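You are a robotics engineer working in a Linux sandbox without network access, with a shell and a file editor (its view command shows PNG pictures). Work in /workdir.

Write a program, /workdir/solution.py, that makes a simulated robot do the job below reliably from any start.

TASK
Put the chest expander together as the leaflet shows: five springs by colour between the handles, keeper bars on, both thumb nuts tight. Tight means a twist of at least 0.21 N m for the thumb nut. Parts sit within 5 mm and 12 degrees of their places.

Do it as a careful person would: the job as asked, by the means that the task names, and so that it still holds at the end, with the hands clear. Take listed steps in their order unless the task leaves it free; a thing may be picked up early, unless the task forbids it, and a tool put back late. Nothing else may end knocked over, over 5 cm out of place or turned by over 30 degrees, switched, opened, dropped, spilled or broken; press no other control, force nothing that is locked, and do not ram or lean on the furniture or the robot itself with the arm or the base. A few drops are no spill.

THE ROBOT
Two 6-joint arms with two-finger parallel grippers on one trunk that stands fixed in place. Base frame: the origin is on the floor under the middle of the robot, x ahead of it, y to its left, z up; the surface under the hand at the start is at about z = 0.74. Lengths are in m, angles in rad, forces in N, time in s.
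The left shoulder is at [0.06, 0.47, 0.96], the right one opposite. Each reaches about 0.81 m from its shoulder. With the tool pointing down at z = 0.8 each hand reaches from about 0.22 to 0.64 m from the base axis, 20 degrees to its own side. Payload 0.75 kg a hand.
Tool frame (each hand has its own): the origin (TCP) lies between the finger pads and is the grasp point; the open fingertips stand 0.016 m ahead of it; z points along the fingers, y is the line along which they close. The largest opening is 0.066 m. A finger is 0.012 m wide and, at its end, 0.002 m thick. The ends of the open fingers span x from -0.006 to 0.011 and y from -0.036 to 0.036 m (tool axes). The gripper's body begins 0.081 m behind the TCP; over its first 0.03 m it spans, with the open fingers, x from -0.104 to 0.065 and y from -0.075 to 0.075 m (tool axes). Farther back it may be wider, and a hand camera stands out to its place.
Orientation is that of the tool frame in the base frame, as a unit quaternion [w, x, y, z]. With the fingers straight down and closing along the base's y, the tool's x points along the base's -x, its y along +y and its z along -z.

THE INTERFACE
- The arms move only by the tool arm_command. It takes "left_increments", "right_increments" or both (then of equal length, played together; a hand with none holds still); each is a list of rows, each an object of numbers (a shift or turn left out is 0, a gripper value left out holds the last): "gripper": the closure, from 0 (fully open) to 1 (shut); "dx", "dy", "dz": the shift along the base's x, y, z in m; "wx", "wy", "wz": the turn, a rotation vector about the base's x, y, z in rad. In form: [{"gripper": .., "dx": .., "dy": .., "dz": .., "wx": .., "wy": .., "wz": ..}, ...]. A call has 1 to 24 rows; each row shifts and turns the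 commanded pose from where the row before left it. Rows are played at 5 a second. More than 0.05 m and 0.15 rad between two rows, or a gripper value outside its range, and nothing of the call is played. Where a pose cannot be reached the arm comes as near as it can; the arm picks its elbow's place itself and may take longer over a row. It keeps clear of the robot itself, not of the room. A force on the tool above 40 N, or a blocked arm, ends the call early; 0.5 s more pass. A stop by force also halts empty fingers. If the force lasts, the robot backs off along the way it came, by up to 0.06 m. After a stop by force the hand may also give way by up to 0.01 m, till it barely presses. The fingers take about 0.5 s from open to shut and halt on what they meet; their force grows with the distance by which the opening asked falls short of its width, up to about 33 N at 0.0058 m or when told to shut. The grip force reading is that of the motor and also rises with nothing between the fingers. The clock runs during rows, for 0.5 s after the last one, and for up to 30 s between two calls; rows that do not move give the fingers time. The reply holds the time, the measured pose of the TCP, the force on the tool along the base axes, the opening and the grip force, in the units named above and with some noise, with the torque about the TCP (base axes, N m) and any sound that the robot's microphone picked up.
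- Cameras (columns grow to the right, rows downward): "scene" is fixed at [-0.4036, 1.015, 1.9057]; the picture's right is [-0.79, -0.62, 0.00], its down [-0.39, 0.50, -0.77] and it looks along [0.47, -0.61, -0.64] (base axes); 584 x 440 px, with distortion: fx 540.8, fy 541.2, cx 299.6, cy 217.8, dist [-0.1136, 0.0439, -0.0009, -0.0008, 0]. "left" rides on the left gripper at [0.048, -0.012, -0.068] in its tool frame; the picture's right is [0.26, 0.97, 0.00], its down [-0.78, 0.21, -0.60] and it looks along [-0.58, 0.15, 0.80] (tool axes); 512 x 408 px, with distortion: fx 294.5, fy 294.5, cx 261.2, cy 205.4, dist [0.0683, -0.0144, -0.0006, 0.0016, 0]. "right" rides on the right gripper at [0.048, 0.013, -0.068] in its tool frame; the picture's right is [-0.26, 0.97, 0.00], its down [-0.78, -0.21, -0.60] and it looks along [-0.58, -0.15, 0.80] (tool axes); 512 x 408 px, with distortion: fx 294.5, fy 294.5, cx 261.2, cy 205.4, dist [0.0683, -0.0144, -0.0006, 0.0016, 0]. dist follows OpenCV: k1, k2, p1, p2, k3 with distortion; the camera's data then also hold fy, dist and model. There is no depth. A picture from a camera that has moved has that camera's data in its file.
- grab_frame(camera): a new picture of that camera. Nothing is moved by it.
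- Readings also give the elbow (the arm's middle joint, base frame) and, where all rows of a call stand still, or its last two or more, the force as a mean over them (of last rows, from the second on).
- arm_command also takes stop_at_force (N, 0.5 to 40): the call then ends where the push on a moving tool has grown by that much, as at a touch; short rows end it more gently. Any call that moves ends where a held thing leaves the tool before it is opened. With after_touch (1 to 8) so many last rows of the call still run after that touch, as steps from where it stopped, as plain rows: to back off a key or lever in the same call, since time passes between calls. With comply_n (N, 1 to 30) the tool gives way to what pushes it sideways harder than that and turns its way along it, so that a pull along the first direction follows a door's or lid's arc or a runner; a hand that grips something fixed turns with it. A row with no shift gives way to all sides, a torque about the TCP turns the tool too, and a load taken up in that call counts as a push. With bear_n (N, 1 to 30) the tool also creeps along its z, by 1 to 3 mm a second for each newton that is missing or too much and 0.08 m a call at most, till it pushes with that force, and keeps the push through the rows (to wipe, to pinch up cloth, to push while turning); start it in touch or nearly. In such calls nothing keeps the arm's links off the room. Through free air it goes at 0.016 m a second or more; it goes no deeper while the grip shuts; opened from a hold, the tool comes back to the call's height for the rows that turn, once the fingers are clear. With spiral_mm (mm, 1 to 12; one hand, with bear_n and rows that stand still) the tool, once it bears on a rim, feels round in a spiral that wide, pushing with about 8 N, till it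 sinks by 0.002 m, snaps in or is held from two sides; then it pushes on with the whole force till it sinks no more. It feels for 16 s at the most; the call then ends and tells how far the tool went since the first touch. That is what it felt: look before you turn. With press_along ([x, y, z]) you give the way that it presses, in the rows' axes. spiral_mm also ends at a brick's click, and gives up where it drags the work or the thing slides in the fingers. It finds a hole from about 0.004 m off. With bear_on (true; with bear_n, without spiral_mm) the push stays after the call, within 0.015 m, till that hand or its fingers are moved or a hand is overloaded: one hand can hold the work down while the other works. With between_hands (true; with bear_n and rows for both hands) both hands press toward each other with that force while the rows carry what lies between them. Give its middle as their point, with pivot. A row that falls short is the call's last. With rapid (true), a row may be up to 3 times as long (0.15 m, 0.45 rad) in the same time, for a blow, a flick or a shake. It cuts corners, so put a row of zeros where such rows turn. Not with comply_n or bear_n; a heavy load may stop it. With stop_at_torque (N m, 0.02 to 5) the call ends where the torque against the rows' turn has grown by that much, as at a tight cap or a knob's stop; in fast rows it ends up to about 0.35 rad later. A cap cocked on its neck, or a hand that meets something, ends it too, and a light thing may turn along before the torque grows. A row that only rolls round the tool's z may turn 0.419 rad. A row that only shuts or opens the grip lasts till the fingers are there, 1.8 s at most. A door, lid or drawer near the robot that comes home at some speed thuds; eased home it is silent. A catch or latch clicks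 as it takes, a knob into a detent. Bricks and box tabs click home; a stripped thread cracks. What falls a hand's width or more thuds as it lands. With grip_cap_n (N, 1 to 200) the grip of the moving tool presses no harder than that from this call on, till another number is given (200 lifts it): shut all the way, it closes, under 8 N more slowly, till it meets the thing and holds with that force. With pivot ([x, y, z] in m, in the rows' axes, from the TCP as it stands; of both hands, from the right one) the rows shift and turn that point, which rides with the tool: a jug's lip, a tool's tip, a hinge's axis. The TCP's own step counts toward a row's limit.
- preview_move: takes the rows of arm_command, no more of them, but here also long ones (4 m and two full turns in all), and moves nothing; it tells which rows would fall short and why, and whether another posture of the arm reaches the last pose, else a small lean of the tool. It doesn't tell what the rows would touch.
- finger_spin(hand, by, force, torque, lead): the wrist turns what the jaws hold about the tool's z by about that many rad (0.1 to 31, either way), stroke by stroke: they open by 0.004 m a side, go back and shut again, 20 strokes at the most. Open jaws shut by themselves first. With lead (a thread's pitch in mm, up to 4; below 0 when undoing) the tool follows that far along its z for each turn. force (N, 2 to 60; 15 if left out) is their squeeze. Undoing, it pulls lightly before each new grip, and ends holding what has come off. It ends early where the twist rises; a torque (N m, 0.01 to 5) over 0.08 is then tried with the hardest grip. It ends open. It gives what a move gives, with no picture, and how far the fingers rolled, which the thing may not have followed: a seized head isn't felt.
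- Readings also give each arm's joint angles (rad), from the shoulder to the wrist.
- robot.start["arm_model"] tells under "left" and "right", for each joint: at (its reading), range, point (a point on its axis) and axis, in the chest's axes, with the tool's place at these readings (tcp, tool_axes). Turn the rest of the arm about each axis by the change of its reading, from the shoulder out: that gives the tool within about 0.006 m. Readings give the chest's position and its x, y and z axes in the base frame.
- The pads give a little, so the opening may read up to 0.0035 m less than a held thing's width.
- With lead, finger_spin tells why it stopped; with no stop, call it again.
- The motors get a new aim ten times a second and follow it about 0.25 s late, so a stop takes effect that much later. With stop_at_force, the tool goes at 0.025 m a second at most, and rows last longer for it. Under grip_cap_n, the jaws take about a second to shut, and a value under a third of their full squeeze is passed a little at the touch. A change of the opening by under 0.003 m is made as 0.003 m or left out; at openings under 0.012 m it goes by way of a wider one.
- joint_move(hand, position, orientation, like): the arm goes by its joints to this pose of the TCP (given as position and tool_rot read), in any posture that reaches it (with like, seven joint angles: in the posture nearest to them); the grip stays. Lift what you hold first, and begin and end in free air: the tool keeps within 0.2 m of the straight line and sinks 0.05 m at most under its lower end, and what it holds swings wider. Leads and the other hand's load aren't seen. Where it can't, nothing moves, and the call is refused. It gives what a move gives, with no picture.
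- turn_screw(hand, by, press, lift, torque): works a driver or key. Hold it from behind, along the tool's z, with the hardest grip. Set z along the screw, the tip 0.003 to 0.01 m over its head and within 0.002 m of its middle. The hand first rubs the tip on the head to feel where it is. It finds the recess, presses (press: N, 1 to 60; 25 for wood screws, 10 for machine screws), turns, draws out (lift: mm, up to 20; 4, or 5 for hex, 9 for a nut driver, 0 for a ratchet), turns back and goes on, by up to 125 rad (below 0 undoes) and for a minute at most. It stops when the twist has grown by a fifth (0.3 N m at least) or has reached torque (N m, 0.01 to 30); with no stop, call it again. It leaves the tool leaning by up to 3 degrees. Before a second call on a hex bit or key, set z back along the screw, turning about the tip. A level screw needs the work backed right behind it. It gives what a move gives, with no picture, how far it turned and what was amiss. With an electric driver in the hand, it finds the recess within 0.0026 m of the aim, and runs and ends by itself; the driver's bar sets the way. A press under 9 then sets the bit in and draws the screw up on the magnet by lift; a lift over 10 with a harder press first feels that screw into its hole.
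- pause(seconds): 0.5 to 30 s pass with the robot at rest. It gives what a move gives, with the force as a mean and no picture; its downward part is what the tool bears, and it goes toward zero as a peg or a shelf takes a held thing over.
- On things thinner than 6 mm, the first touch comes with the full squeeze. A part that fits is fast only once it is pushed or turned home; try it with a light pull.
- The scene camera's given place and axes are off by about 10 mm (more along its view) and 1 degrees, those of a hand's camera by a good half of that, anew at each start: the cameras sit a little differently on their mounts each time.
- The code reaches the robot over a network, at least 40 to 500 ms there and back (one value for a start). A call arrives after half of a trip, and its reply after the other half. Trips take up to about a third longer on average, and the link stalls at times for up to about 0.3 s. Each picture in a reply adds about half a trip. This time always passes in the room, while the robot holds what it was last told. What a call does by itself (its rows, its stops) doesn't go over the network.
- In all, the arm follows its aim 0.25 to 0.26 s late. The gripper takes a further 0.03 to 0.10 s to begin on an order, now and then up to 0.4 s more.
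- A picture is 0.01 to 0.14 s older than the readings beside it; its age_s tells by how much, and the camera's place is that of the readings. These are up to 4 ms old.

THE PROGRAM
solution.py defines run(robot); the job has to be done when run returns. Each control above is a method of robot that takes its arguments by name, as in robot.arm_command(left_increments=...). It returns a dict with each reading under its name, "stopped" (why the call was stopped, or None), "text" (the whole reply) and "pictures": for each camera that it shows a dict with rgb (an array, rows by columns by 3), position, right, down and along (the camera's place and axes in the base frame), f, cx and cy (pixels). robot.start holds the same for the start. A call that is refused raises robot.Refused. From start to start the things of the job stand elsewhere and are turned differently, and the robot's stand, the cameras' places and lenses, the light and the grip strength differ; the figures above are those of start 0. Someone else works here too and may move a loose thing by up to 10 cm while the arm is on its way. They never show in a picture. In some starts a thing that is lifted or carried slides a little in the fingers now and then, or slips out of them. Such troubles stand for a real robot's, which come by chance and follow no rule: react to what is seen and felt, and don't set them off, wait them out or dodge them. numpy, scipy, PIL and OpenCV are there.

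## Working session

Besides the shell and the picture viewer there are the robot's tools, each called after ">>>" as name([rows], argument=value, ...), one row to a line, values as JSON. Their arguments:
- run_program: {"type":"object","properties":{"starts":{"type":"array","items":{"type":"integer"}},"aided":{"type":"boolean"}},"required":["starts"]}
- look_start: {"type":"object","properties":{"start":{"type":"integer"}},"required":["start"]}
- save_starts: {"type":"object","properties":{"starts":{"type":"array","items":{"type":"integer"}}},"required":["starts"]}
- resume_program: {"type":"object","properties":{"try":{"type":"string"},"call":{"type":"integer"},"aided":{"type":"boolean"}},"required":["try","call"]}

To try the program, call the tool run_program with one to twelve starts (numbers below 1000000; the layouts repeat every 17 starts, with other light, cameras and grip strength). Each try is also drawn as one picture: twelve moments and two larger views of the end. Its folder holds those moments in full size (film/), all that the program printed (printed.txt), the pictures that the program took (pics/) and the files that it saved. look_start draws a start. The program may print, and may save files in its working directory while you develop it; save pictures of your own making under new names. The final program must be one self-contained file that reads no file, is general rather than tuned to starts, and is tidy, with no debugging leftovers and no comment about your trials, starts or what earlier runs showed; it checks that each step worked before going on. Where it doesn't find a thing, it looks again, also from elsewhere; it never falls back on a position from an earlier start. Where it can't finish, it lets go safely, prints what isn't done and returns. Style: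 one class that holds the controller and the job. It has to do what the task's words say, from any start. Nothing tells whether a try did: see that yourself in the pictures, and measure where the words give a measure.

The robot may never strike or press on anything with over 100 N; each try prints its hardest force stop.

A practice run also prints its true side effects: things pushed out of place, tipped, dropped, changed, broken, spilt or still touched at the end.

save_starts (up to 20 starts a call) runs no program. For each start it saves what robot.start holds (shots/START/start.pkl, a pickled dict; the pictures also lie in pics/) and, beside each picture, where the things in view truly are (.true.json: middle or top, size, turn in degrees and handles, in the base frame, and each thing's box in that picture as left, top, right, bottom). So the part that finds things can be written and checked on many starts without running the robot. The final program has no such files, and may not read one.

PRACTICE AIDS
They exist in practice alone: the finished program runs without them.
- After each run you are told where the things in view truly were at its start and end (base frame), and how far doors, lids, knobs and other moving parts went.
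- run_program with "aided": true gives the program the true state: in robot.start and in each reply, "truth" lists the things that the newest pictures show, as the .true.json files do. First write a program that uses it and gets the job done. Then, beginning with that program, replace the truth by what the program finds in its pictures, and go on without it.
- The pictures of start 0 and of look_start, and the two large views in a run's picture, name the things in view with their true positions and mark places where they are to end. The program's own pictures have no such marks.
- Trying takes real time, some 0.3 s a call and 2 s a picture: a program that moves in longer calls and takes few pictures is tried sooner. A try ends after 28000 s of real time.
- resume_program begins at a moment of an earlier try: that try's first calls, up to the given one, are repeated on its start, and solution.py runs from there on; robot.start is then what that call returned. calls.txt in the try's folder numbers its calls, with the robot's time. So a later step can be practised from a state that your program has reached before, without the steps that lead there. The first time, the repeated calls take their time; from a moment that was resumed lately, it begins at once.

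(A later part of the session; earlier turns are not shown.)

```bash
cd /workdir && cat src/b_filter.py
```

```text
    def __init__(self, robot):
        self.robot, self.reply = robot, robot.start
        self.random = np.random.default_rng(0)
        self.doubt, self.site, self.undone = np.zeros((0, 0)), None, [("the whole expander", None, None)]
        self.tries = Counter()
        self.leeway, self.bent = 0.003, -0.002                   # the skew that passes, and that to hold while tightening
        self.arms = self.left, self.right = self.new_arm("left", 1), self.new_arm("right", -1)
        handle, keeper, quarter = handle_shape(), keeper_shape(), np.pi / 2
        handle.holds = holds([((0, y, 3), yaw, 23.2, 0, False) for y in (14, -14) for yaw in (quarter, -quarter)]
                             + [((-85, 0, 9), yaw, 25.6, 0.15, True) for yaw in (quarter, -quarter)], (0, 0.15, -0.15))
        keeper.holds = holds([((0, 0, 3), yaw, 20, 0, False) for yaw in (quarter, -quarter)], 
                             (0, 0.15, -0.15, 0.28, -0.28, 0.36, -0.36))
        self.attitudes = [nut_shape(angle) for angle in (0, 0.7, quarter, np.pi)]
        for nut in self.attitudes:
            height = max(nut.middle - 6.5, 2.5)
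            nut.holds = holds([((1.5 * np.cos(yaw), 1.5 * np.sin(yaw), height), yaw, 27.2, 0, False)
                               for yaw in np.arange(0, 6, np.pi if nut.period else np.pi / 6)])
            nut.slanted, = holds([((-2, 0, max(nut.middle - 6, 1.8)), np.pi, 27.2, 0, False)], tilts=[-0.6])
        self.barred = handle_shape(barred=True)
        self.barred.holds = [hold for hold in handle.holds if hold.round]
        self.handles = [self.new_part("handle", handle, 0.004, 0.012) for _ in range(2)]
        self.springs = [self.new_part(colour + " spring", spring_shape(colour), 0.019, 0.0)
                        for colour in ("yellow", "blue", "red", "blue", "yellow")]
        for spring in self.springs:
            spring.model.holds = holds([((end * x, 0, -3.5), (1 - end) * quarter, 12.9, cost, True)
                                        for x, cost in ((90, 0), (50, 0.4)) for end in (1, -1)],
                                       (0, 0.12, -0.12, 0.24, -0.24), (0, 0.17, 0.32, -0.17))
        self.boards = [self.new_part(tint + " board", board_shape(tint, rails), 0.0, BOARD)
                       for tint, rails in (("pale", ()), ("dark", (-120, 120)))]
        self.keepers = [self.new_part("keeper bar", keeper, 0.007, 0.009) for _ in range(2)]
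        self.nuts = [self.new_part("thumb nut", self.attitudes[0], 0.007, 0.013) for _ in range(2)]
        self.parts = self.boards + self.handles + [self.springs[k] for k in (2, 1, 3, 0, 4)] + self.keepers + self.nuts

    # ------------------------------------------------------------------------------ the filter

    def new_state(self, sigmas):
        first = len(self.doubt)
        self.doubt = np.pad(self.doubt, (0, len(sigmas)))
        self.doubt[first:, first:] = spread(*sigmas)
        return slice(first, first + len(sigmas))

    def new_arm(self, name, side):
        start = self.robot.start
        model, picture = start["arm_model"][name], start["pictures"][name]
        chest = frame(start["chest position"], np.transpose(start["chest axes"]))
        axes = np.array(model["axis"])[JOINTS] @ chest[:3, :3].T
        arm = SimpleNamespace(
            name=name, side=side, zero=np.array(model["at"])[JOINTS], limits=np.array(model["range"])[JOINTS],
            points=carry(chest, np.array(model["point"])[JOINTS]), axes=axes / np.linalg.norm(axes, axis=1)[:, None],
            home=chest @ step(twist(frame(model["tcp"], np.transpose(model["tool_axes"])))),
            joints=np.array(start[name + "_joint angles"])[JOINTS], width=start[name + "_grip_width"],
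            offsets=np.zeros(6), play=np.zeros(6), shift=np.zeros(3), band=self.BAND, bias=self.SAG,
            gains=None, calibrated=False, part=None, shut=False, adrift=True, down=False, tight=False, drag=None,
            at_offsets=self.new_state([0.04] * 6), at_play=self.new_state(self.PLAY),
            at_shift=self.new_state([0.004] * 3), at_mount=self.new_state([0.005] * 3 + [0.008] * 3))
        arm.aim = arm.joints + self.SAG
        camera = frame(picture["position"], np.transpose([picture[axis] for axis in ("right", "down", "along")]))
        arm.mount = inverse(chain(arm, arm.joints)[0]) @ step(twist(camera))
        arm.lens = np.array([[picture["f"], 0, picture["cx"]], [0, picture["f"], picture["cy"]], [0, 0, 1]])
        true_lens = arm.lens + np.diag([0, picture["fy"] - picture["f"], 0])
        arm.grid = cv2.initUndistortRectifyMap(true_lens, np.array(picture["dist"], float), None, arm.lens,
                                               picture["rgb"].shape[1::-1], cv2.CV_32FC1)
        return arm

    def new_part(self, name, model, height, rim):
        """height: its usual place over the table; rim: that of its outline over its own origin."""
        return SimpleNamespace(at=self.new_state([0.0] * 6), name=name, kind=name.split()[-1], model=model,
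                               height=height, rim=rim, home=None, pose=None, holder=None, missing=False)

    def tool(self, arm):
        """Where the tool truly is."""
        return frame(arm.shift) @ chain(arm, arm.joints + arm.offsets + arm.play)[0]

    def tool_rates(self, arm):
        rates = np.zeros((6, len(self.doubt)))
        twists = adjoint(frame(arm.shift)) @ chain(arm, arm.joints + arm.offsets + arm.play)[1]
        rates[:, arm.at_offsets], rates[:, arm.at_play], rates[:3, arm.at_shift] = twists, twists, np.eye(3)
        return rates

    def camera(self, arm):
        return self.tool(arm) @ arm.mount

    def place(self, part):
        """Where a part is in the room; part.pose is in the tool's frame while a hand holds it."""
        return self.tool(part.holder) @ part.pose if part.holder else part.pose

    def place_rates(self, part):
        rates = self.tool_rates(part.holder) if part.holder else np.zeros((6, len(self.doubt)))
        if part.at:
            rates[:, part.at] = adjoint(self.place(part))
        return rates

    def in_camera(self, arm, part):
        """The part's pose in an arm's camera, and how that changes with the state."""
        camera, place, rates = self.camera(arm), self.place(part), self.tool_rates(arm)
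        rates[:, arm.at_mount] = adjoint(camera)
        return inverse(camera) @ place, adjoint(inverse(place)) @ (self.place_rates(part) - rates)

    def correct(self, change):
        for arm in self.arms:
            arm.offsets, arm.play = arm.offsets + change[arm.at_offsets], arm.play + change[arm.at_play]
            arm.shift, arm.mount = arm.shift + change[arm.at_shift], arm.mount @ step(change[arm.at_mount])
        for part in self.parts:
            if part.pose is not None:
                part.pose = part.pose @ step(change[part.at] * (1, 1, 1, 1, 1, part.model.period > 0))

    def fuse(self, expect, measured, info, pull=0.0):
        """Updates the filter with a measured pose; expect() gives the filter's own idea of it, with rates."""
        total = np.zeros(len(self.doubt))
        for _ in range(3):
            expected, rates = expect()
            gain = self.doubt @ rates.T @ np.linalg.inv(np.eye(6) + info @ rates @ self.doubt @ rates.T)
            change = gain @ (info @ (twist(inverse(expected) @ measured) + rates @ total) + pull)
            self.correct(change - total)
            total = change
        self.doubt = self.doubt - gain @ info @ rates @ self.doubt
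        self.doubt = (self.doubt + self.doubt.T) / 2

    def absorb(self, reply):
        """Takes in the readings of a reply. A joint that has moved has a new slack."""
        self.reply = reply
        for arm in self.arms:
            joints = np.array(reply[arm.name + "_joint angles"])[JOINTS]
            travel = np.abs(joints - arm.joints)
            arm.joints, arm.width = joints, reply[arm.name + "_grip_width"]
            kept = np.exp(-travel / 0.03)
            arm.play = arm.play * kept
            self.doubt[arm.at_play] *= kept[:, None]
            self.doubt[:, arm.at_play] *= kept
            self.doubt[arm.at_play, arm.at_play] += np.diag((1 - kept ** 2) * self.PLAY ** 2)
            self.doubt[arm.at_offsets, arm.at_offsets] += np.eye(6) * 0.001 ** 2 * max(*travel[:5], 0.1 * travel[5])
        return reply

    @staticmethod
    def shaken(part, shift, rise):
        """The doubt of a part whose rim may have gone so far sideways and so far up or down."""
        radius = (part.model.high - part.model.low).max() / 2
        roll = min(shift * 50, 0.4) if part.kind == "spring" else rise / radius
        return spread(shift, shift, rise, roll, rise / radius, min(shift / radius, 0.4))

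    @staticmethod
    def slid(part, amount):
        """The doubt of a held part that may have slid along the pads or turned between them."""
        lever = adjoint(inverse(part.pose) @ frame(TIP))
        most = [1, 0.0005, 1, 1 if part.holder.hold.round else 0.008, 1, 0.015]
        return lever @ spread(*np.minimum(amount * np.array([0.001, 0.0004, 0.001, 0.03, 0.03, 0.012]), most)) @ lever.T

    def shake(self, parts, shift, rise=0.0):
        for part in parts:
            self.doubt[part.at, part.at] += self.shaken(part, shift, rise)

    def forget(self, part, pose, doubt=0.0):
        """Gives a part a new pose that owes nothing to what was known of it."""
        self.doubt[part.at], self.doubt[:, part.at] = 0, 0
        self.doubt[part.at, part.at], part.pose, part.holder = doubt, pose, None

    def hand_over(self, part, holder):
        """From now on the part moves with the holder's tool, or with nothing."""
        place, rates = self.place(part), self.place_rates(part)
        part.holder, part.pose = holder, inverse(self.tool(holder)) @ place if holder else place
        change = np.eye(len(self.doubt))
        change[part.at] = adjoint(inverse(place)) @ (rates - (self.tool_rates(holder) if holder else 0))
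        self.doubt = change @ self.doubt @ change.T

    # ---------------------------------------------------------------------------------- seeing

    def picture(self, arm):
        """A picture of a hand's camera, taken at rest and undistorted."""
        self.call("pause", seconds=0.5)
        image = self.robot.grab_frame(camera=arm.name)["pictures"][arm.name]["rgb"].astype(np.float32)
        return cv2.remap(image, *arm.grid, cv2.INTER_CUBIC, None, cv2.BORDER_REPLICATE)

    @staticmethod
    def develop(arm, image):
        (xs, ys), (rows, columns) = arm.grid, image.shape[:2]
        valid = (xs > 3) & (xs < columns - 4) & (ys > 2) & (ys < rows - 3)
        valid[[0, -1]], valid[:, [0, -1]] = False, False
        view = prepare(image * arm.gains, valid, arm.gains)
        view.arm, view.lens, view.fits, view.things = arm, arm.lens, {}, []
        return view

    def find_fingers(self, arm, images):
        """Learns how the camera sits on the hand. The dark fingers stand out in the brightest of several pictures."""
        arm.gains = white_balance(np.vstack(images))
        view = self.develop(arm, np.max(images, axis=0))
        fingers = SimpleNamespace(kind="fingers", model=finger_shape(arm.width), pose=np.eye(4), holder=arm, at=None)
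        view.things = [(fingers.model, inverse(arm.mount))]
        fits = filter(None, [self.fit(view, fingers, 0.0) for _ in range(3)])
        fit = max(fits, key=lambda fit: fit.support, default=None)
        self.report("fingers", arm, len(images), fit and round(fit.support, 2))
        if fit and fit.support > 1.02 - 0.04 * len(images):
            self.fuse(lambda: self.in_camera(arm, fingers), fit.pose, fit.info, fit.pull)
            arm.calibrated = True

    def masked(self, arm, image):
        """A developed picture without the camera's own fingers."""
        view, (rows, columns) = self.develop(arm, image), image.shape[:2]
        xs, ys = np.meshgrid(np.arange(1.5, columns, 4), np.arange(1.5, rows, 4))
        rays = np.c_[xs.ravel(), ys.ravel(), np.ones(xs.size)] @ np.linalg.inv(arm.lens).T
        hand = hand_shape(arm.width)
        hand.planes.pop()
        covered = hidden(hand, arm.mount[:3, 3], carry(arm.mount, rays), 8e-4).reshape(xs.shape)
        view.valid &= cv2.resize(covered.astype(np.float32), (columns, rows)) < 0.3
        return view

    def stage(self, view):
        """Lists everything that may hide a part, posed in the camera's frame."""
        other = self.other(view.arm)
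        things = [(part.model, self.place(part)) for part in self.parts if part.pose is not None]
        back = inverse(self.camera(view.arm))
        view.things = [(model, back @ pose) for model, pose in things + [(hand_shape(other.width), self.tool(other))]]

    def other(self, arm):
        return self.right if arm is self.left else self.left

    @staticmethod
    def in_sight(view, points, things):
        """Which points of the camera's frame are in the picture and not behind one of the things."""
        clear = (points[:, 2] > 0.02) & view.valid[pixels(view, points)]
        for model, pose in things:
            middle, radius = carry(pose, (model.low + model.high) / 2), np.linalg.norm(model.high - model.low) / 2
            nearest = points * np.clip(points @ middle / np.square(points).sum(1), 0, 1)[:, None]
            near = np.flatnonzero(clear & (np.linalg.norm(nearest - middle, axis=1) < radius + 0.005))
            if len(near):
                back = inverse(pose)
                clear[near] = ~hidden(model, back[:3, 3], carry(back, points[near]))
        return clear

    def fit(self, view, part, extra, narrow=None):
        """Looks for a part about where it is expected, with some extra doubt. None if too little of it is in sight."""
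        model = part.model
        expected, rates = self.in_camera(view.arm, part)
        doubt = rates @ self.doubt @ rates.T + extra
        if narrow is not None:
            doubt = np.linalg.solve(np.eye(6) + doubt @ narrow, doubt)
        others = [(m, p) for m, p in view.things if m is not model or np.abs(p - expected).max() > 1e-6]

        def visible(pose):
            chosen = outline(model, inverse(pose)[:3, 3])
            clear = self.in_sight(view, carry(pose, np.vstack([model.points[chosen], model.spots + (0, 0, 5e-4)])),
                                  others + [(model, pose)])
            chosen, spots = chosen[clear[:len(chosen)]], np.flatnonzero(clear[len(chosen):])
            return (chosen, spots) if image_edges(view, model, pose, chosen)[3].sum() > 50 else None

        samples = visible(expected)
        pose = samples and search(view, model, expected, doubt, *samples, self.random)
        for _ in range(2):
            samples = samples and visible(pose)
            if not samples:
                return None
            fit = refine(view, model, pose, expected, doubt, samples[0])
            pose = fit.pose
        spots = samples[1]
        cues = view.cues[(SENSES + model.tints[spots], *pixels(view, carry(pose, model.spots[spots])))]
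        fit.tint = (cues.sum() + 1) / (len(cues) + 1)
        fit.share = len(samples[0]) / len(outline(model, inverse(pose)[:3, 3]))
        return fit

    def unrest(self, part):
        """Four doubts for a part: it has stayed put, or has moved a little, somewhat or much."""
        if part.holder:
            return [self.slid(part, amount) for amount in (0, 0.5, 1.5, 5)]
        return [self.shaken(part, shift, 0 if part.kind in ("handle", "board") else rise)
                for shift, rise in ((0, 0), (0.0015, 0.0003), (0.004, 0.003), (0.015, 0.004))]

    def track(self, view, part, wanted):
        """Follows a known part into a picture. A wanted one is sought further off, too."""
        levels, best = self.unrest(part), None
        self.stage(view)
        for level in range(4 if wanted else 2):
            fit = self.fit(view, part, levels[level])
            if fit and fit.share > 0.6 and fit.support < 0.45:
                part.missing = True
            if fit and (fit.tint > 0.35 or not level) and not self.taken(view, part, fit) and (
                    not best or fit.support > best.support + 0.05):
                best = fit
            if best and best.support > (0.85 if wanted and not level else 0.78):
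                break
            if level and not part.holder and (not fit or fit.share < 0.2):
                break
        if not best or best.support < (0.63 if wanted else 0.72):
            return
        expected, rates = self.in_camera(view.arm, part)
        lead = best.info @ twist(inverse(expected) @ best.pose) + best.pull

        def weigh(level):
            """The evidence for a level of unrest, and by how many deviations the fit would then move the state."""
            doubt = rates @ self.doubt @ rates.T + levels[level]
            blend = np.eye(6) + best.info @ doubt
            pull = np.linalg.solve(blend, lead)
            return lead @ doubt @ pull / 2 - np.linalg.slogdet(blend)[1] / 2 - 3 * level, level, np.sqrt(pull @ doubt @ pull)

        _, best.level, best.surprise = max(map(weigh, range(len(levels))))
        if best.surprise < 6 and (best.level < 2 or wanted and best.support > 0.72):
            self.doubt[part.at, part.at] += levels[best.level]
            self.accept(view, part, best)
        else:
            self.report("rejected", part, wanted, best.level, round(best.surprise, 1), round(best.support, 2), round(best.share, 2))

    def accept(self, view, part, fit):
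        self.fuse(lambda: self.in_camera(view.arm, part), fit.pose, fit.info, fit.pull)
        view.fits[id(part)], part.missing = fit, False

    def detect(self, view, part):
        """Seeks a part of unknown place all over the table in a picture."""
        corner, pitch = np.array([0.15, view.arm.side * 0.28 - 0.5]), 0.0015
        height = TABLE + part.height
        above = prepare(*from_above(view, self.camera(view.arm), height + part.rim, corner, (440, 668), pitch), view.arm.gains)
        pattern = self.attitudes[0] if part in self.nuts else part.model
        scores, headings = match(blurred_cues(above, 2.5)[:, ::2, ::2], pattern, 2 * pitch)
        rows, columns = np.nonzero((scores == cv2.dilate(scores, np.ones((9, 9)))) & above.valid[::2, ::2] & (scores > 0.7))
        guesses = []
        for row, column in sorted(zip(rows, columns), key=lambda cell: -scores[cell])[:6]:
            pose = flat(*corner + 2 * pitch * np.array([column, row]), height, headings[row, column])
            guesses += [(*guess, scores[row, column]) for guess in self.ways_up(part, pose)]
        if self.stud_awaits(part):
            guesses.append((pattern, raised(self.seat(part), 0.003), 3))
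        self.identify(view, part, guesses)

    def stud_awaits(self, part):
        """Whether this is a nut whose keeper bar is on."""
        return part in self.nuts and self.keepers[self.nuts.index(part)] not in self.parts

    def is_over_stud(self, part, pose):
        return self.stud_awaits(part) and np.linalg.norm((pose - self.seat(part))[:2, 3]) < 0.012

    def ways_up(self, part, pose):
        """The models and poses that a part at this place may have: once the work has begun, a nut may have tumbled."""
        if part not in self.nuts or self.site is None:
            return [(part.model, pose)]
        return [(model, pose @ flat(0, 0, 0, yaw)) for model in self.attitudes
                for yaw in np.arange(0, max(model.period, 0.1), np.pi / 4)]

    def identify(self, view, part, guesses):
        """Gives a part the best of some guesses (model, pose, head start), or no place if none fits the picture."""
        height, roll, pitch = {"board": (0.0003, 0.001, 0.001), "spring": (0.005, 0.4, 0.025),
                               "nut": (0.01, 0.025, 0.025)}.get(part.kind, (0.005, 0.025, 0.025))
        found, model, doubt = [], part.model, spread(0.2, 0.2, height, roll, pitch, 1.0)
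        view.fits.pop(id(part), None)
        for part.model, pose, lead in guesses:
            self.forget(part, pose, doubt)
            self.stage(view)
            sight = carry(inverse(pose), self.camera(view.arm)[:3, 3])
            narrow = spread(0, 0, 0, 0, 0, 1 / 0.06)
            narrow[:3, :3] = (np.eye(3) - np.outer(sight, sight) / (sight @ sight)) / 0.004 ** 2
            fit = self.fit(view, part, 0.0, narrow)
            self.note(view, part, fit, lead)
            if (fit and fit.support > 0.68 and fit.tint > 0.45 and fit.share > 0.5 and not self.taken(view, part, fit)
                    and not (part.model.angle and self.is_over_stud(part, self.camera(view.arm) @ fit.pose))):
                found.append((fit.likeness + lead + 0.03 * (part.model is model), part.model, pose, fit))
        _, part.model, pose, fit = max(found, key=lambda option: option[0], default=(0, model, None, None))
        self.forget(part, pose, doubt)
        if fit:
            self.accept(view, part, fit)

    def taken(self, view, part, fit):
        """Whether another part of the same kind already lies where this one seems to be."""
        spot = carry(self.camera(view.arm), fit.pose[:3, 3])
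        return not part.holder and any(
            np.linalg.norm(other.pose[:3, 3] - spot) < 0.012 for other in self.parts
            if other is not part and other.pose is not None and not other.holder and other.kind == part.kind)

    def study(self, view, wanted=()):
        """Follows the known parts that a picture shows well, then seeks the wanted ones of unknown place."""
        eye = self.camera(view.arm)[:3, 3]
        unknown = [part for part in wanted if part.pose is None]
        for part in self.parts:
            if part.pose is not None:
                distance = np.linalg.norm(self.place(part)[:3, 3] - eye)
                if part in wanted or (eye[2] > TABLE + 0.25 if part in self.boards else distance < 0.33):
                    self.track(view, part, part in wanted)
        for part in wanted:
            fit = view.fits.get(id(part))
            if part in unknown:
                self.detect(view, part)
            elif part in self.nuts and fit and self.seems_tumbled(part, fit):
                self.identify(view, part, [(*guess, 0) for guess in self.ways_up(part, self.level(part.pose))])
        return all(id(part) in view.fits for part in wanted[:1])

    def seems_tumbled(self, nut, fit):
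        """Whether a near and slanting view shows a loose nut that is not clearly upright."""
        sight = inverse(fit.pose)[:3, 3]
        if self.site is None or nut.holder or not sight[2] / 0.98 < np.linalg.norm(sight) < 0.25:
            return False
        return (fit.likeness < 0.75 or nut.model.angle > 0) and not self.is_over_stud(nut, nut.pose)

    def note(self, *args):
        pass
```

```bash
cd /workdir && cat src/c_motion.py src/d_survey.py
```

```text
    # ---------------------------------------------------------------------------------- moving

    def call(self, control, **arguments):
        reply = self.absorb(getattr(self.robot, control)(**arguments))
        for arm in self.arms if reply["stopped"] else ():
            arm.aim, arm.adrift = arm.joints + self.SAG, True
        return reply

    def reach(self, arm, goal, elbow=0.5):
        """The joint readings that put the tool truly at the goal, or None if the arm cannot take that pose well."""
        bearing = -np.arctan2(*(goal[:3, 3] - arm.points[1])[1::-1])
        seed = np.array([arm.side * bearing, 0, 1.2, 0, 1.4, arm.side * (bearing + yaw_of(goal) + np.pi)])
        joints = solve(arm, frame(-arm.shift) @ goal, seed + arm.offsets)
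        if joints is None:
            return None
        joints = joints - arm.offsets
        joints[5] = wrap(joints[5])
        inside = (joints > arm.limits[:, 0] + 0.06).all() and (joints < arm.limits[:, 1] - 0.06).all()
        return joints if inside and joints[2] > elbow and abs(joints[3]) < 1.5 and joints[4] > 0.25 else None

    def move(self, arm, goal, pace=1.0, touch=False):
        target = self.reach(arm, goal, elbow=0.3)
        if target is None:
            raise RuntimeError(f"the {arm.name} hand cannot reach {goal[:3, 3].round(2)}")
        self.drive(arm, target - arm.play * np.exp(-np.abs(target - arm.joints) / 0.03), pace, touch)

    def drive(self, arm, target, pace=1.0, touch=False):
        """Takes the tool along a straight line to these joint readings, aiming past each joint's friction."""
        start = arm.joints
        begin, end = chain(arm, start)[0], chain(arm, target)[0]
        span = max(np.linalg.norm(end[:3, 3] - begin[:3, 3]) / 0.04, np.abs(target - start).max() / 0.11)
        count = int(np.ceil(1.5 * span / pace + 1e-6))
        rows, before, aim = [], start, chain(arm, arm.aim)[0]
        for share in 0.5 - 0.5 * np.cos(np.pi * np.arange(1, count + 1) / count):
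            joints = start + share * (target - start)
            on_line = frame((begin + share * (end - begin))[:3, 3], chain(arm, joints)[0][:3, :3])
            straight = solve(arm, on_line, joints)
            joints = straight if straight is not None and straight[2] > 0.3 else joints
            sense = np.sign(joints - before) * (np.abs(joints - start) > 0.001)
            before, arm.aim = joints, joints + arm.bias + arm.band * sense
            rows += self.rows(aim, chain(arm, arm.aim)[0])
            aim = chain(arm, arm.aim)[0]
        for first in range(0, len(rows), 24):
            stopped = self.call("arm_command", **{arm.name + "_increments": rows[first:first + 24]})["stopped"]
            if stopped:
                raise RuntimeError(stopped)
        if not touch:
            error, far = target - arm.joints, np.abs(target - start).max() > 0.1
            arm.bias = arm.bias + error * (0.9 if far else 0.3)
            arm.band = np.clip(arm.band + error * sense * (0.03 if far else 0.15), 0.5 * self.BAND, 1.6 * self.BAND)

    @staticmethod
    def rows(begin, end):
        change = np.r_[end[:3, 3] - begin[:3, 3], twist(end @ inverse(begin))[3:]]
        count = int(max(np.linalg.norm(change[:3]) / 0.049, np.linalg.norm(change[3:]) / 0.148)) + 1
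        return [dict(zip(("dx", "dy", "dz", "wx", "wy", "wz"), map(float, change / count))) for _ in range(count)]

    def miss(self, arm, goal, points=((0, 0, 0.012),)):
        """How far these points of the tool are from where the goal would put them."""
        return carry(self.tool(arm), points) - carry(goal, points)

    def nudge(self, arm, goal, points=((0, 0, 0.012),), touch=False, pace=1.0):
        """A small correction. A heavy joint takes part only if it gains more than its sticking costs."""
        tool, twists = self.tool(arm), self.tool_rates(arm)[:, arm.at_offsets]
        weights = np.array([1, 1, 0.5]) / np.sqrt(len(points))
        rates = np.vstack([(twists[:3] + np.cross(twists[3:].T, point).T) * weights[:, None]
                           for point in carry(tool, points)] + [0.04 * twists[3:]])
        gap = np.r_[(-self.miss(arm, goal, points) * weights).ravel(), 0.04 * twist(goal @ inverse(tool))[3:]]
        options = []
        for heavy in itertools.product((0, 1), repeat=3):
            used = np.array(heavy + (1, 1, 1))
            change = np.linalg.lstsq(rates * used, gap, rcond=None)[0]
            cost = np.square(gap - rates @ change).sum() + np.square(rates * used * 0.0025).sum()
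            options.append((cost, heavy, change))
        self.drive(arm, arm.joints + min(options)[2], pace, touch)

    def settle(self, arm, goal, within, points=((0, 0, 0.012),), height=0.0015, tries=10):
        """Corrects the pose until the points are close enough to their places, or the tool proves to be held up."""
        bias, held_up = arm.bias, 0
        for _ in range(tries):
            miss = self.miss(arm, goal, points)
            if np.linalg.norm(miss[:, :2], axis=1).max() < within and abs(miss[:, 2].mean()) < height:
                return True
            held_up = held_up + 1 if miss[:, 2].mean() > height else 0
            if held_up > 3:
                break
            self.nudge(arm, goal, points)
        arm.bias = bias
        return False

    def roll(self, arm, angle, rate=0.4, still=0, **options):
        """Turns the wrist alone, clockwise as seen from above. Tells why it was stopped, if it was."""
        count = min(int(abs(angle) / rate) + 1, 24)
        row = dict(zip(("wx", "wy", "wz"), map(float, -arm.side * chain(arm, arm.aim)[1][3:, 5] * angle / count)))
        arm.aim = arm.aim - (0, 0, 0, 0, 0, arm.side * angle)
        rows = [row] * count + [{"dx": 0.0}] * still
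        return self.call("arm_command", **{arm.name + "_increments": rows}, **options)["stopped"]

    @staticmethod
    def wound(arm):
        """How far the wrist stands anticlockwise of the middle of its range."""
        return arm.side * arm.joints[5]

    def relax(self, arm):
        """Takes back any push, so that the tool stays where it is when the fingers open."""
        self.drive(arm, arm.joints, touch=True)

    def grip(self, arm, width, **options):
        closure, arm.shut = float(np.clip(1 - width / self.OPEN, 0, 1)), width == 0
        self.call("arm_command", **{arm.name + "_increments": [{"gripper": closure}]}, **options)

    def look(self, arm, *wanted):
        """Takes a picture at rest and learns from it. Tells whether the first wanted part was made out."""
        self.view = self.masked(arm, self.picture(arm))
        return self.study(self.view, wanted)

    def viewpoint(self, arm, spot, distance, yaw=np.pi, tilts=(0, 0.25, 0.5)):
        """A tool pose within reach from which the camera has the spot above the middle of its picture."""
        for tilt, swing in itertools.product(tilts, (0, 0.4, -0.4, 0.8, -0.8)):
            pose = downward((0, 0, 0), yaw + swing, tilt)
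            pose = frame(spot - carry(pose @ arm.mount, distance * np.array([0, -0.28, 0.96]))) @ pose
            if self.reach(arm, pose) is not None:
                return pose
        return None

    def travel(self, arm, goal, pace=1.0):
        """Goes to a pose at a height that clears everything on the table."""
        here = self.tool(arm)
        if np.linalg.norm((goal - here)[:2, 3]) > 0.03 or np.linalg.norm(twist(inverse(here) @ goal)[3:]) > 0.3:
            self.make_room(arm, goal)
            self.rise(arm)
            if goal[2, 3] < self.CLEAR - 0.01:
                self.move(arm, raised(goal, self.CLEAR - goal[2, 3]), pace)
        self.move(arm, goal, pace)

    def make_room(self, arm, goal):
        """Sends the other hand to its side if it is in the way."""
        other = self.other(arm)
        gaps = np.linspace(self.tool(arm)[:2, 3], goal[:2, 3], 9) - self.tool(other)[:2, 3]
        if np.linalg.norm(gaps, axis=1).min() < 0.235 or (arm.side * gaps[:, 1]).min() < 0.12:
            self.rest(other)

    def release(self, arm):
        """Opens the fingers round a nut on its stud or a handle on the table."""
        self.relax(arm)
        for handle in self.handles:
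            if handle.holder is arm:
                self.hand_over(handle, None)
                self.shake([handle], 0.003)
                self.rests(handle, TABLE)
        self.grip(arm, 0.048, grip_cap_n=200)

    def rise(self, arm):
        if arm.shut and not arm.part:
            self.release(arm)
        here = self.tool(arm)
        if here[2, 3] < self.CLEAR - 0.01:
            self.move(arm, raised(here, self.CLEAR - here[2, 3]), pace=0.5)

    def rest(self, arm):
        """Takes a hand to its side. An arm whose aim is no longer well known is given a new one there."""
        self.rise(arm)
        self.move(arm, downward((0.36, arm.side * 0.45, 1.0), np.pi))
        if arm.adrift:
            pose = chain(arm, arm.joints + self.SAG)[0]
            arm.aim, arm.bias, arm.adrift = arm.joints + self.SAG, self.SAG, False
            self.call("joint_move", hand=arm.name, position=pose[:3, 3].tolist(), like=self.reply[arm.name + "_joint angles"],
                      orientation=np.roll(Rotation.from_matrix(pose[:3, :3]).as_quat(), 1).tolist())

    # ---------------------------------------------------------------------------- the overview

    def calibrate(self, arm):
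        """Shows a camera its own fingers before several backgrounds."""
        images = []
        for swing, y in ((0, 0.35), (0.8, 0.35), (-0.8, 0.3), (0, 0.15), (0.8, 0.45), (-0.4, 0.5), (1.4, 0.25)):
            if not arm.calibrated:
                self.travel(arm, downward((0.36, arm.side * y, 1.05), np.pi + arm.side * swing))
                images.append(self.picture(arm))
                if len(images) > 2:
                    self.find_fingers(arm, images)
        if not arm.calibrated:
            raise RuntimeError(f"the {arm.name} camera does not show its fingers")

    def survey(self):
        """Finds all parts, calibrates both arms on them and maps the bare table."""
        views = []

        def look_from(arm, pose, parts):
            if pose is not None:
                self.travel(arm, pose)
                self.look(arm, *parts)
                views.append((arm, arm.joints, SimpleNamespace(image=self.view.image, valid=self.view.valid, lens=arm.lens)))

        lots = self.handles + self.keepers + self.nuts, self.springs
        for arm, board, parts in zip(self.arms, self.boards, lots):
            self.calibrate(arm)
            for x, y, z in itertools.product((0.33, 0.42, 0.25), (0.35, 0.25, 0.45), (1.08, 1.0)):
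                if board.pose is None:
                    look_from(arm, downward((x, arm.side * y, z), np.pi), [board])
            if board.pose is None:
                raise RuntimeError(f"the {board.name} is not to be seen")
            for x, y, distance, swing in ((0, 0, 0.38, 0), (-0.04, 0.05, 0.3, 0.5), (0.02, 0, 0.3, -0.5),
                                          (-0.05, -0.17, 0.36, 0), (-0.1, -0.3, 0.42, -0.2)):
                spot = board.pose[:3, 3] + (x, arm.side * y, 0)
                shared = self.handles if arm is self.right and y < -0.1 else []
                look_from(arm, self.viewpoint(arm, spot, distance, np.pi + arm.side * swing), [board] + parts + shared)
        for part in self.parts:
            if part.pose is None:
                self.find(part)
        self.map_table(views)

    def relate(self, handle):
        """Takes one picture of a handle together with the spring board, which ties the two arms' views together."""
        pose = self.viewpoint(self.right, 0.55 * handle.pose[:3, 3] + 0.45 * self.boards[1].pose[:3, 3], 0.42)
        if pose is not None:
            self.travel(self.right, pose)
            self.look(self.right, handle, self.boards[1])

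    def find(self, part, afresh=False):
        """Seeks a part, first about where it was last seen, then over both halves of the table."""
        spots = [] if part.pose is None else [np.r_[part.pose[:2, 3], TABLE]] * 2
        if afresh:
            self.forget(part, None)
        middle = (self.boards[0].pose[:3, 3] + self.boards[1].pose[:3, 3]) / 2
        side = -1 if part in self.springs else 1
        spots += [middle + (x, half * y, 0) for half in (side, -side) for y in (0.33, 0.13, 0.48) for x in (-0.07, 0.08)]
        for k, spot in enumerate(spots):
            arm = min(self.arms, key=lambda arm: self.distance(arm, spot[:2]))
            pose = self.viewpoint(arm, spot, 0.3, np.pi + (0.35 if k % 2 else -0.35))
            if pose is None:
                continue
            self.travel(arm, pose)
            if part.pose is None or not self.look(arm, part):
                self.forget(part, None)
                self.look(arm, part)
            if part.pose is not None:
                return
        raise RuntimeError(f"a {part.name} is not to be seen")

    @staticmethod
    def footprint(parts, poses=None, margin=0.0):
        """The cells of the map that these parts cover."""
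        cells = np.zeros(MAP_SIZE[::-1], np.uint8)
        for part, pose in zip(parts, poses or [part.pose for part in parts]):
            (x0, y0, _), (x1, y1, _) = part.model.low - margin, part.model.high + margin
            corners = carry(pose, [(x0, y0, 0), (x1, y0, 0), (x1, y1, 0), (x0, y1, 0)])[:, :2]
            cv2.fillConvexPoly(cells, np.rint((corners - MAP_CORNER) / MAP_PITCH).astype(np.int32), 1)
        return cells > 0

    def map_table(self, views):
        """Marks the cells that have the table's own colour, or that only a part or a board covers."""
        covered = self.footprint(self.parts, margin=0.012)
        around = self.footprint(self.boards, margin=0.05) & ~covered
        votes = np.zeros(covered.shape)
        for arm, joints, view in views:
            camera = frame(arm.shift) @ chain(arm, joints + arm.offsets)[0] @ arm.mount
            view.image = cv2.GaussianBlur(view.image, (0, 0), 1.2)
            image, valid = from_above(view, camera, TABLE, MAP_CORNER, MAP_SIZE, MAP_PITCH)
            if (valid & around).sum() > 200:
                ratio = np.log(image.clip(5) / np.median(image[valid & around], axis=0))
                alike = (np.ptp(ratio, axis=2) < 0.17) & (np.abs(ratio.mean(2) + 0.05) < 0.45)
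                votes += valid * np.where(alike, 1.5, -1)
        bare = cv2.morphologyEx((votes > 0).astype(np.uint8), cv2.MORPH_OPEN, np.ones((3, 3)))
        count, labels = cv2.connectedComponents(bare)
        bare = np.isin(labels, [k for k in range(1, count) if (labels[around] == k).sum() > 50])
        hull = np.zeros(bare.shape, np.uint8)
        cv2.fillConvexPoly(hull, cv2.convexHull(np.argwhere(bare | self.footprint(self.boards))[:, ::-1].astype(np.int32)), 1)
        self.table = cv2.morphologyEx((bare | covered).astype(np.uint8), cv2.MORPH_CLOSE, np.ones((5, 5))) & hull > 0
```

```bash
cd /workdir && cat src/e_handle.py
```

```text
    # ------------------------------------------------------------------- taking and laying down

    @staticmethod
    def level(pose):
        return flat(*pose[:3, 3], yaw_of(pose))

    def grasp_frame(self, part):
        """The part's pose as the holds are reckoned from it: a spring's roll and a doubtful slant do not count."""
        if part.holder and not part.model.period:
            axis = part.holder.hold.pose[:3, :3] @ part.pose[:3, 2]
            slant = np.cross((0, 0, 1), axis) * (axis[2] < 0.997)
            return frame(part.pose[:3, 3], part.holder.hold.pose[:3, :3].T @ turn(slant))
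        if part in self.springs:
            along = part.pose[:3, 0]
            across = np.cross(part.holder.hold.pose[2, :3] if part.holder else (0, 0, 1), along)
            across /= np.linalg.norm(across)
            return frame(part.pose[:3, 3], np.c_[along, across, np.cross(along, across)])
        return self.level(part.pose) if not part.holder and part.pose[2, 2] > 0.998 else part.pose

    def carrying(self, arm, goal, rise=0.0):
        """The tool pose that has the held part so far above the goal."""
        return raised(goal, rise) @ inverse(self.grasp_frame(arm.part))

    @staticmethod
    def alike(part, pose):
        """All poses in which the part would lie just as in this one."""
        return [pose @ flat(0, 0, 0, yaw) for yaw in np.arange(0, 6.2, part.model.period or np.pi / 6)]

    def crowded(self, part, tool, width):
        """Whether the opened fingers would meet another part."""
        points = np.array([(x * (1 + rise / 25), side * (width / 2 + thick * (0.002 + rise * 4.5e-4)), 0.016 - rise * 1e-3)
                           for x in (-0.004, 0.003, 0.01) for side in (1, -1) for thick in (0, 1) for rise in (0, 6, 12, 20, 30)])
        return any(inside(other.model, carry(inverse(other.pose) @ tool, points), 5e-4) for other in self.parts
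                   if other is not part and other not in self.boards and other.pose is not None and not other.holder)

    def ways(self, arm, part, start, goal):
        """The cost of each hold for carrying a part from start to goal, and the goal's best form for it."""
        poses = np.array([hold.pose for hold in part.model.holds])
        goals = self.alike(part, goal)
        there = np.array([strain(arm, goal @ poses) for goal in goals])
        costs = np.array([hold.cost for hold in part.model.holds]) + strain(arm, start @ poses) + there.min(0)
        return costs, [goals[k] for k in there.argmin(0)]

    def best_way(self, part, goal, arm, suits=lambda hold, end: True, wary=True):
        """Hold and goal for one carry, or None if the arm cannot do it. Unless wary, it may brush a neighbour."""
        start = self.grasp_frame(part)
        costs, goals = self.ways(arm, part, start, goal)
        for cost, hold, end in sorted(zip(costs, part.model.holds, goals), key=lambda option: option[0]):
            poses = [raised(pose @ hold.pose, rise) for pose in (start, end) for rise in (0, 0.08)]
            if (cost < np.inf and suits(hold, end) and all(self.reach(arm, pose, 0.42) is not None for pose in poses)
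                    and not (wary and self.crowded(part, poses[0], hold.width + 0.008))):
                return SimpleNamespace(cost=cost, arm=arm, hold=hold, goal=end)
        return None

    def free_poses(self, model, height, ignored, yaws, rank, margin, count=12):
        """For each heading, the best-ranked places where a model fits on the bare table."""
        others = [part for part in self.parts if part not in ignored and part.pose is not None and not part.holder]
        free = (self.table & ~self.footprint(others, margin=margin)).astype(np.uint8)
        for yaw in yaws:
            (x0, y0, _), (x1, y1, _) = model.low, model.high
            corners = carry(flat(0, 0, 0, yaw), [(x0, y0, 0), (x1, y0, 0), (x1, y1, 0), (x0, y1, 0)])[:, :2] / MAP_PITCH
            half = int(np.abs(corners).max()) + 1
            kernel = cv2.fillConvexPoly(np.zeros((2 * half + 1,) * 2, np.uint8), np.rint(corners + half).astype(np.int32), 1)
            places = MAP_CORNER + MAP_PITCH * np.argwhere(cv2.erode(free, kernel, borderValue=0))[:, ::-1]
            for k in np.argsort(rank(places, yaw))[:count * 4:4]:
                yield flat(*places[k], height, yaw)

    def exposure(self, places):
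        """How near these places are to the edge of the known table, over which a dropped part could roll."""
        inland = cv2.distanceTransform(self.table.astype(np.uint8), cv2.DIST_L2, 5) * MAP_PITCH
        columns, rows = np.rint((places - MAP_CORNER) / MAP_PITCH).astype(int).T
        return np.maximum(1 - inland[rows, columns] / 0.12, 0) ** 2

    def distance(self, arm, places):
        return np.linalg.norm(places - arm.points[1][:2], axis=-1)

    def stopover(self, part, goal, last):
        """A way to a free place from which the last arm can take the part on to its goal."""
        start = self.grasp_frame(part)
        first = min(self.arms, key=lambda arm: self.distance(arm, start[:2, 3]))
        padded = SimpleNamespace(low=part.model.low - 0.011, high=part.model.high + 0.011)
        height, yaws = TABLE + 0.0075 * (part in self.springs), np.arange(0, part.model.period or 0.1, np.pi / 6)
        risk = 1.0 if part.kind in ("nut", "spring") else 0.3

        def rank(places, _):
            far = np.maximum(self.distance(first, places), self.distance(last, places)).clip(0.55)
            return far + 0.06 * risk * self.exposure(places) + 0.05 * np.linalg.norm(places - start[:2, 3], axis=1)

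        options = [(self.ways(first, part, start, pose)[0].min() + self.ways(last, part, pose, goal)[0].min()
                    + risk * self.exposure(pose[:2, 3]), pose) for pose in self.free_poses(padded, height, [part], yaws, rank, 0.015)]
        for wary, (cost, pose) in itertools.product((True, False), sorted(options, key=lambda option: option[0])[:8]):
            way = cost < np.inf and self.best_way(part, pose, first, wary=wary)
            if way:
                return way
        raise RuntimeError(f"a {part.name} is out of reach")

    def grasp(self, part, way, margin=0.006):
        """Shuts the fingers on a part, after a look from above and another from close by."""
        arm, hold, model = way.arm, way.hold, part.model
        goal = self.grasp_frame(part) @ hold.pose
        for rise in (0.08, 0.022):
            self.travel(arm, raised(goal, rise))
            if not self.look(arm, part):
                part.missing = True
                raise RuntimeError("it is not where it was")
            if part.model is not model:
                raise RuntimeError("it lies another way up")
            before, goal = goal, self.grasp_frame(part) @ hold.pose
            if np.abs(twist(inverse(before) @ goal) / ([0.012] * 3 + [0.12] * 3)).max() > 1:
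                raise RuntimeError("it has been moved")
        self.grip(arm, hold.width + 2 * margin)
        self.settle(arm, raised(goal, 0.018), 0.0015, height=0.003)
        self.move(arm, raised(goal, 0.003))
        self.settle(arm, goal, 0.001, height=0.001, tries=5)
        self.shake([part], 0.0005)
        if np.linalg.norm(self.miss(arm, goal)) > 0.0035:
            raise RuntimeError("the fingers do not get to it")
        self.grip(arm, 0.0)
        self.report("gripped", part, mm(arm.width), six(inverse(goal) @ self.tool(arm)))
        if not -0.005 < arm.width - hold.width < 0.003:
            self.grip(arm, hold.width + 2 * margin)
            raise RuntimeError("the fingers missed it")
        # The shut fingers have centred the part and squared it to their faces.
        tips = self.tool(arm) @ frame(TIP)
        off = twist(inverse(tips) @ self.grasp_frame(part) @ hold.pose @ frame(TIP))
        off *= (0, 1, 0, 0, 0, part.model.period > 0)
        off[3] = 0 if hold.round else np.arcsin((inverse(tips) @ part.pose)[1, 2])
        self.forget(part, frame(TIP) @ step(-off) @ inverse(tips) @ part.pose)
        part.holder, arm.part, arm.hold = arm, part, hold
        self.doubt[part.at, part.at] += self.slid(part, 1.0)

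    def pick(self, part, way):
        if part.pose[2, 3] < TABLE + BOARD + 0.003:
            part.home = self.level(part.pose)
        self.grasp(part, way)
        self.move(way.arm, raised(self.tool(way.arm), 0.035), pace=0.4)

    def check_hold(self, arm, *others):
        """Checks by the opening and by a picture that the part is in the hand, and learns how it sits there."""
        part = arm.part
        if arm.width < arm.hold.width - 0.006:
            raise RuntimeError("it has slipped out")
        seen = self.look(arm, part, *others)
        self.report("held", part, mm(arm.width), six(part.pose @ arm.hold.pose))
        return seen

    def let_go(self, arm, margin=0.004):
        """Opens a little, rises clear, and only then opens wide."""
        part, arm.part = arm.part, None
        self.hand_over(part, None)
        self.shake([part], 0.0008, 0.002)
        self.grip(arm, arm.hold.width + 2 * margin)
        self.move(arm, raised(self.tool(arm), 0.03), pace=0.4)
        self.grip(arm, self.OPEN)
        self.move(arm, raised(self.tool(arm), 0.04))

    def lay(self, arm, goal, within=0.002, watched=False):
        """Lays the held part down; goal() tells where. The other hand's camera may help."""
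        part = arm.part
        if np.linalg.norm(self.miss(arm, self.carrying(arm, goal()))[0, :2]) > 0.02:
            self.travel(arm, self.carrying(arm, goal(), 0.04), pace=0.7)
            self.check_hold(arm)
            self.move(arm, self.carrying(arm, goal(), 0.007), pace=0.5)
        else:
            self.move(arm, raised(self.tool(arm), 0.004), pace=0.5)
            self.check_hold(arm)
        if watched:
            self.look(self.other(arm), *self.handles)
        corners = carry(part.pose, np.array([part.model.low, part.model.high]) * (1, 1, 0))
        self.settle(arm, self.carrying(arm, goal(), 0.0025), within, corners, 0.001)
        self.report("laid", part, six(inverse(goal()) @ self.place(part)), self.reply[arm.name + "_contact_force"])
        self.let_go(arm)
        self.rests(part, goal()[2, 3])
        part.missing = not self.look(arm, part)
        self.report("lies", part, six(inverse(goal()) @ self.place(part)))

    def rests(self, part, height, within=0.0002):
        """Tells the filter that a part has come to lie level at this height."""
        self.shake([part], 0, 0.01)
        self.fuse(lambda: (part.pose, adjoint(inverse(part.pose)) @ self.place_rates(part)),
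                  flat(*part.pose[:2, 3], height, yaw_of(part.pose)), spread(0, 0, 1, 0.1, 0.1, 0) / within ** 2)

    def off(self, part, goal):
        """How far the rim of a part is from where the goal would have it."""
        corners = np.array(list(itertools.product(*zip(part.model.low, part.model.high))))
        if not part.model.period:
            return np.linalg.norm(part.pose[:3, 3] - goal[:3, 3])
        return min(np.linalg.norm(carry(part.pose, corners) - carry(pose, corners), axis=1).max()
                   for pose in self.alike(part, goal))

    def bring(self, part, goal, arm, within=0.002, watched=False):
        """One carry toward a place on the table: to the place itself, or else to a stopover on the way there."""
        near = self.off(part, goal()) < 0.018
        way = self.best_way(part, goal(), arm, lambda hold, end: not near or np.trace(inverse(end) @ part.pose) > 3)
        if way and way.cost < 1:
            turned = inverse(goal()) @ way.goal
            if watched:
                self.watch(self.other(arm))
            (self.grasp if near else self.pick)(part, way)
            self.lay(arm, lambda: goal() @ turned, within, watched)
        else:
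            way = self.stopover(part, goal(), arm)
            self.report("stopover", part, way.arm.name, six(way.goal), way.hold.tilt, way.hold.lean)
            self.pick(part, way)
            self.lay(way.arm, lambda: way.goal)

    def room(self, places, yaw):
        """How far the expander would stay from the boards, with its middle at these places."""
        own, gaps = turn((0, 0, yaw))[:2, :2], []
        for board in self.boards:
            axes = np.c_[own, board.pose[:2, :2]]
            extent = WHOLE.high[:2] @ np.abs(own.T @ axes) + board.model.high[:2] @ np.abs(board.pose[:2, :2].T @ axes)
            gaps.append((np.abs((places - board.pose[:2, 3]) @ axes) - extent).max(-1))
        return np.minimum(*gaps)

    def choose_site(self):
        """The middle of the expander, x toward the left handle: on bare table, each stud well within an arm's reach."""
        def rank(places, yaw):
            half, room = 0.12 * np.array([np.cos(yaw), np.sin(yaw)]), self.room(places, yaw)
            far = np.maximum(self.distance(self.left, places + half), self.distance(self.right, places - half))
            tight = 0.008 / np.maximum(room, 0.002) + 1000 * np.maximum(0.002 - room, 0)
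            return far + np.maximum((far - 0.53) / 0.04, 0) ** 3 + tight + 1.5 * abs(yaw - np.pi / 2)

        options, yaws = [], np.radians(np.arange(30, 151, 2))
        for overhang in (0, 0.008, 0.016):
            core = SimpleNamespace(low=WHOLE.low + (0, overhang, 0), high=WHOLE.high - (0, overhang, 0))
            options += [(rank(pose[:2, 3], yaw_of(pose)) + 40 * overhang, pose)
                        for pose in self.free_poses(core, TABLE, self.parts, yaws, rank, 0.0, 1)]
        if not options:
            raise RuntimeError("there is no room on the table")
        return min(options, key=lambda option: option[0])[1]

    def parking(self, part, arm):
        """A free place beside the work, well within an arm's reach."""
        def rank(places, _):
            aside, far = np.linalg.norm(places - self.site[:2, 3], axis=-1), self.distance(arm, places)
            return (np.abs(far - 0.42) + 0.1 * aside + 0.5 * self.exposure(places)
                    + 10 * np.maximum(0.3 - aside, 0) + 10 * np.maximum(far - 0.54, 0))

        padded = SimpleNamespace(low=part.model.low - 0.02, high=part.model.high + 0.02)
        options = [pose for yaw in (np.pi / 2, 0) for pose in self.free_poses(padded, TABLE, [part], [yaw], rank, 0.01, 1)]
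        if not options:
            raise RuntimeError("there is no room on the table")
        return min(options, key=lambda pose: rank(pose[:2, 3], 0))
```

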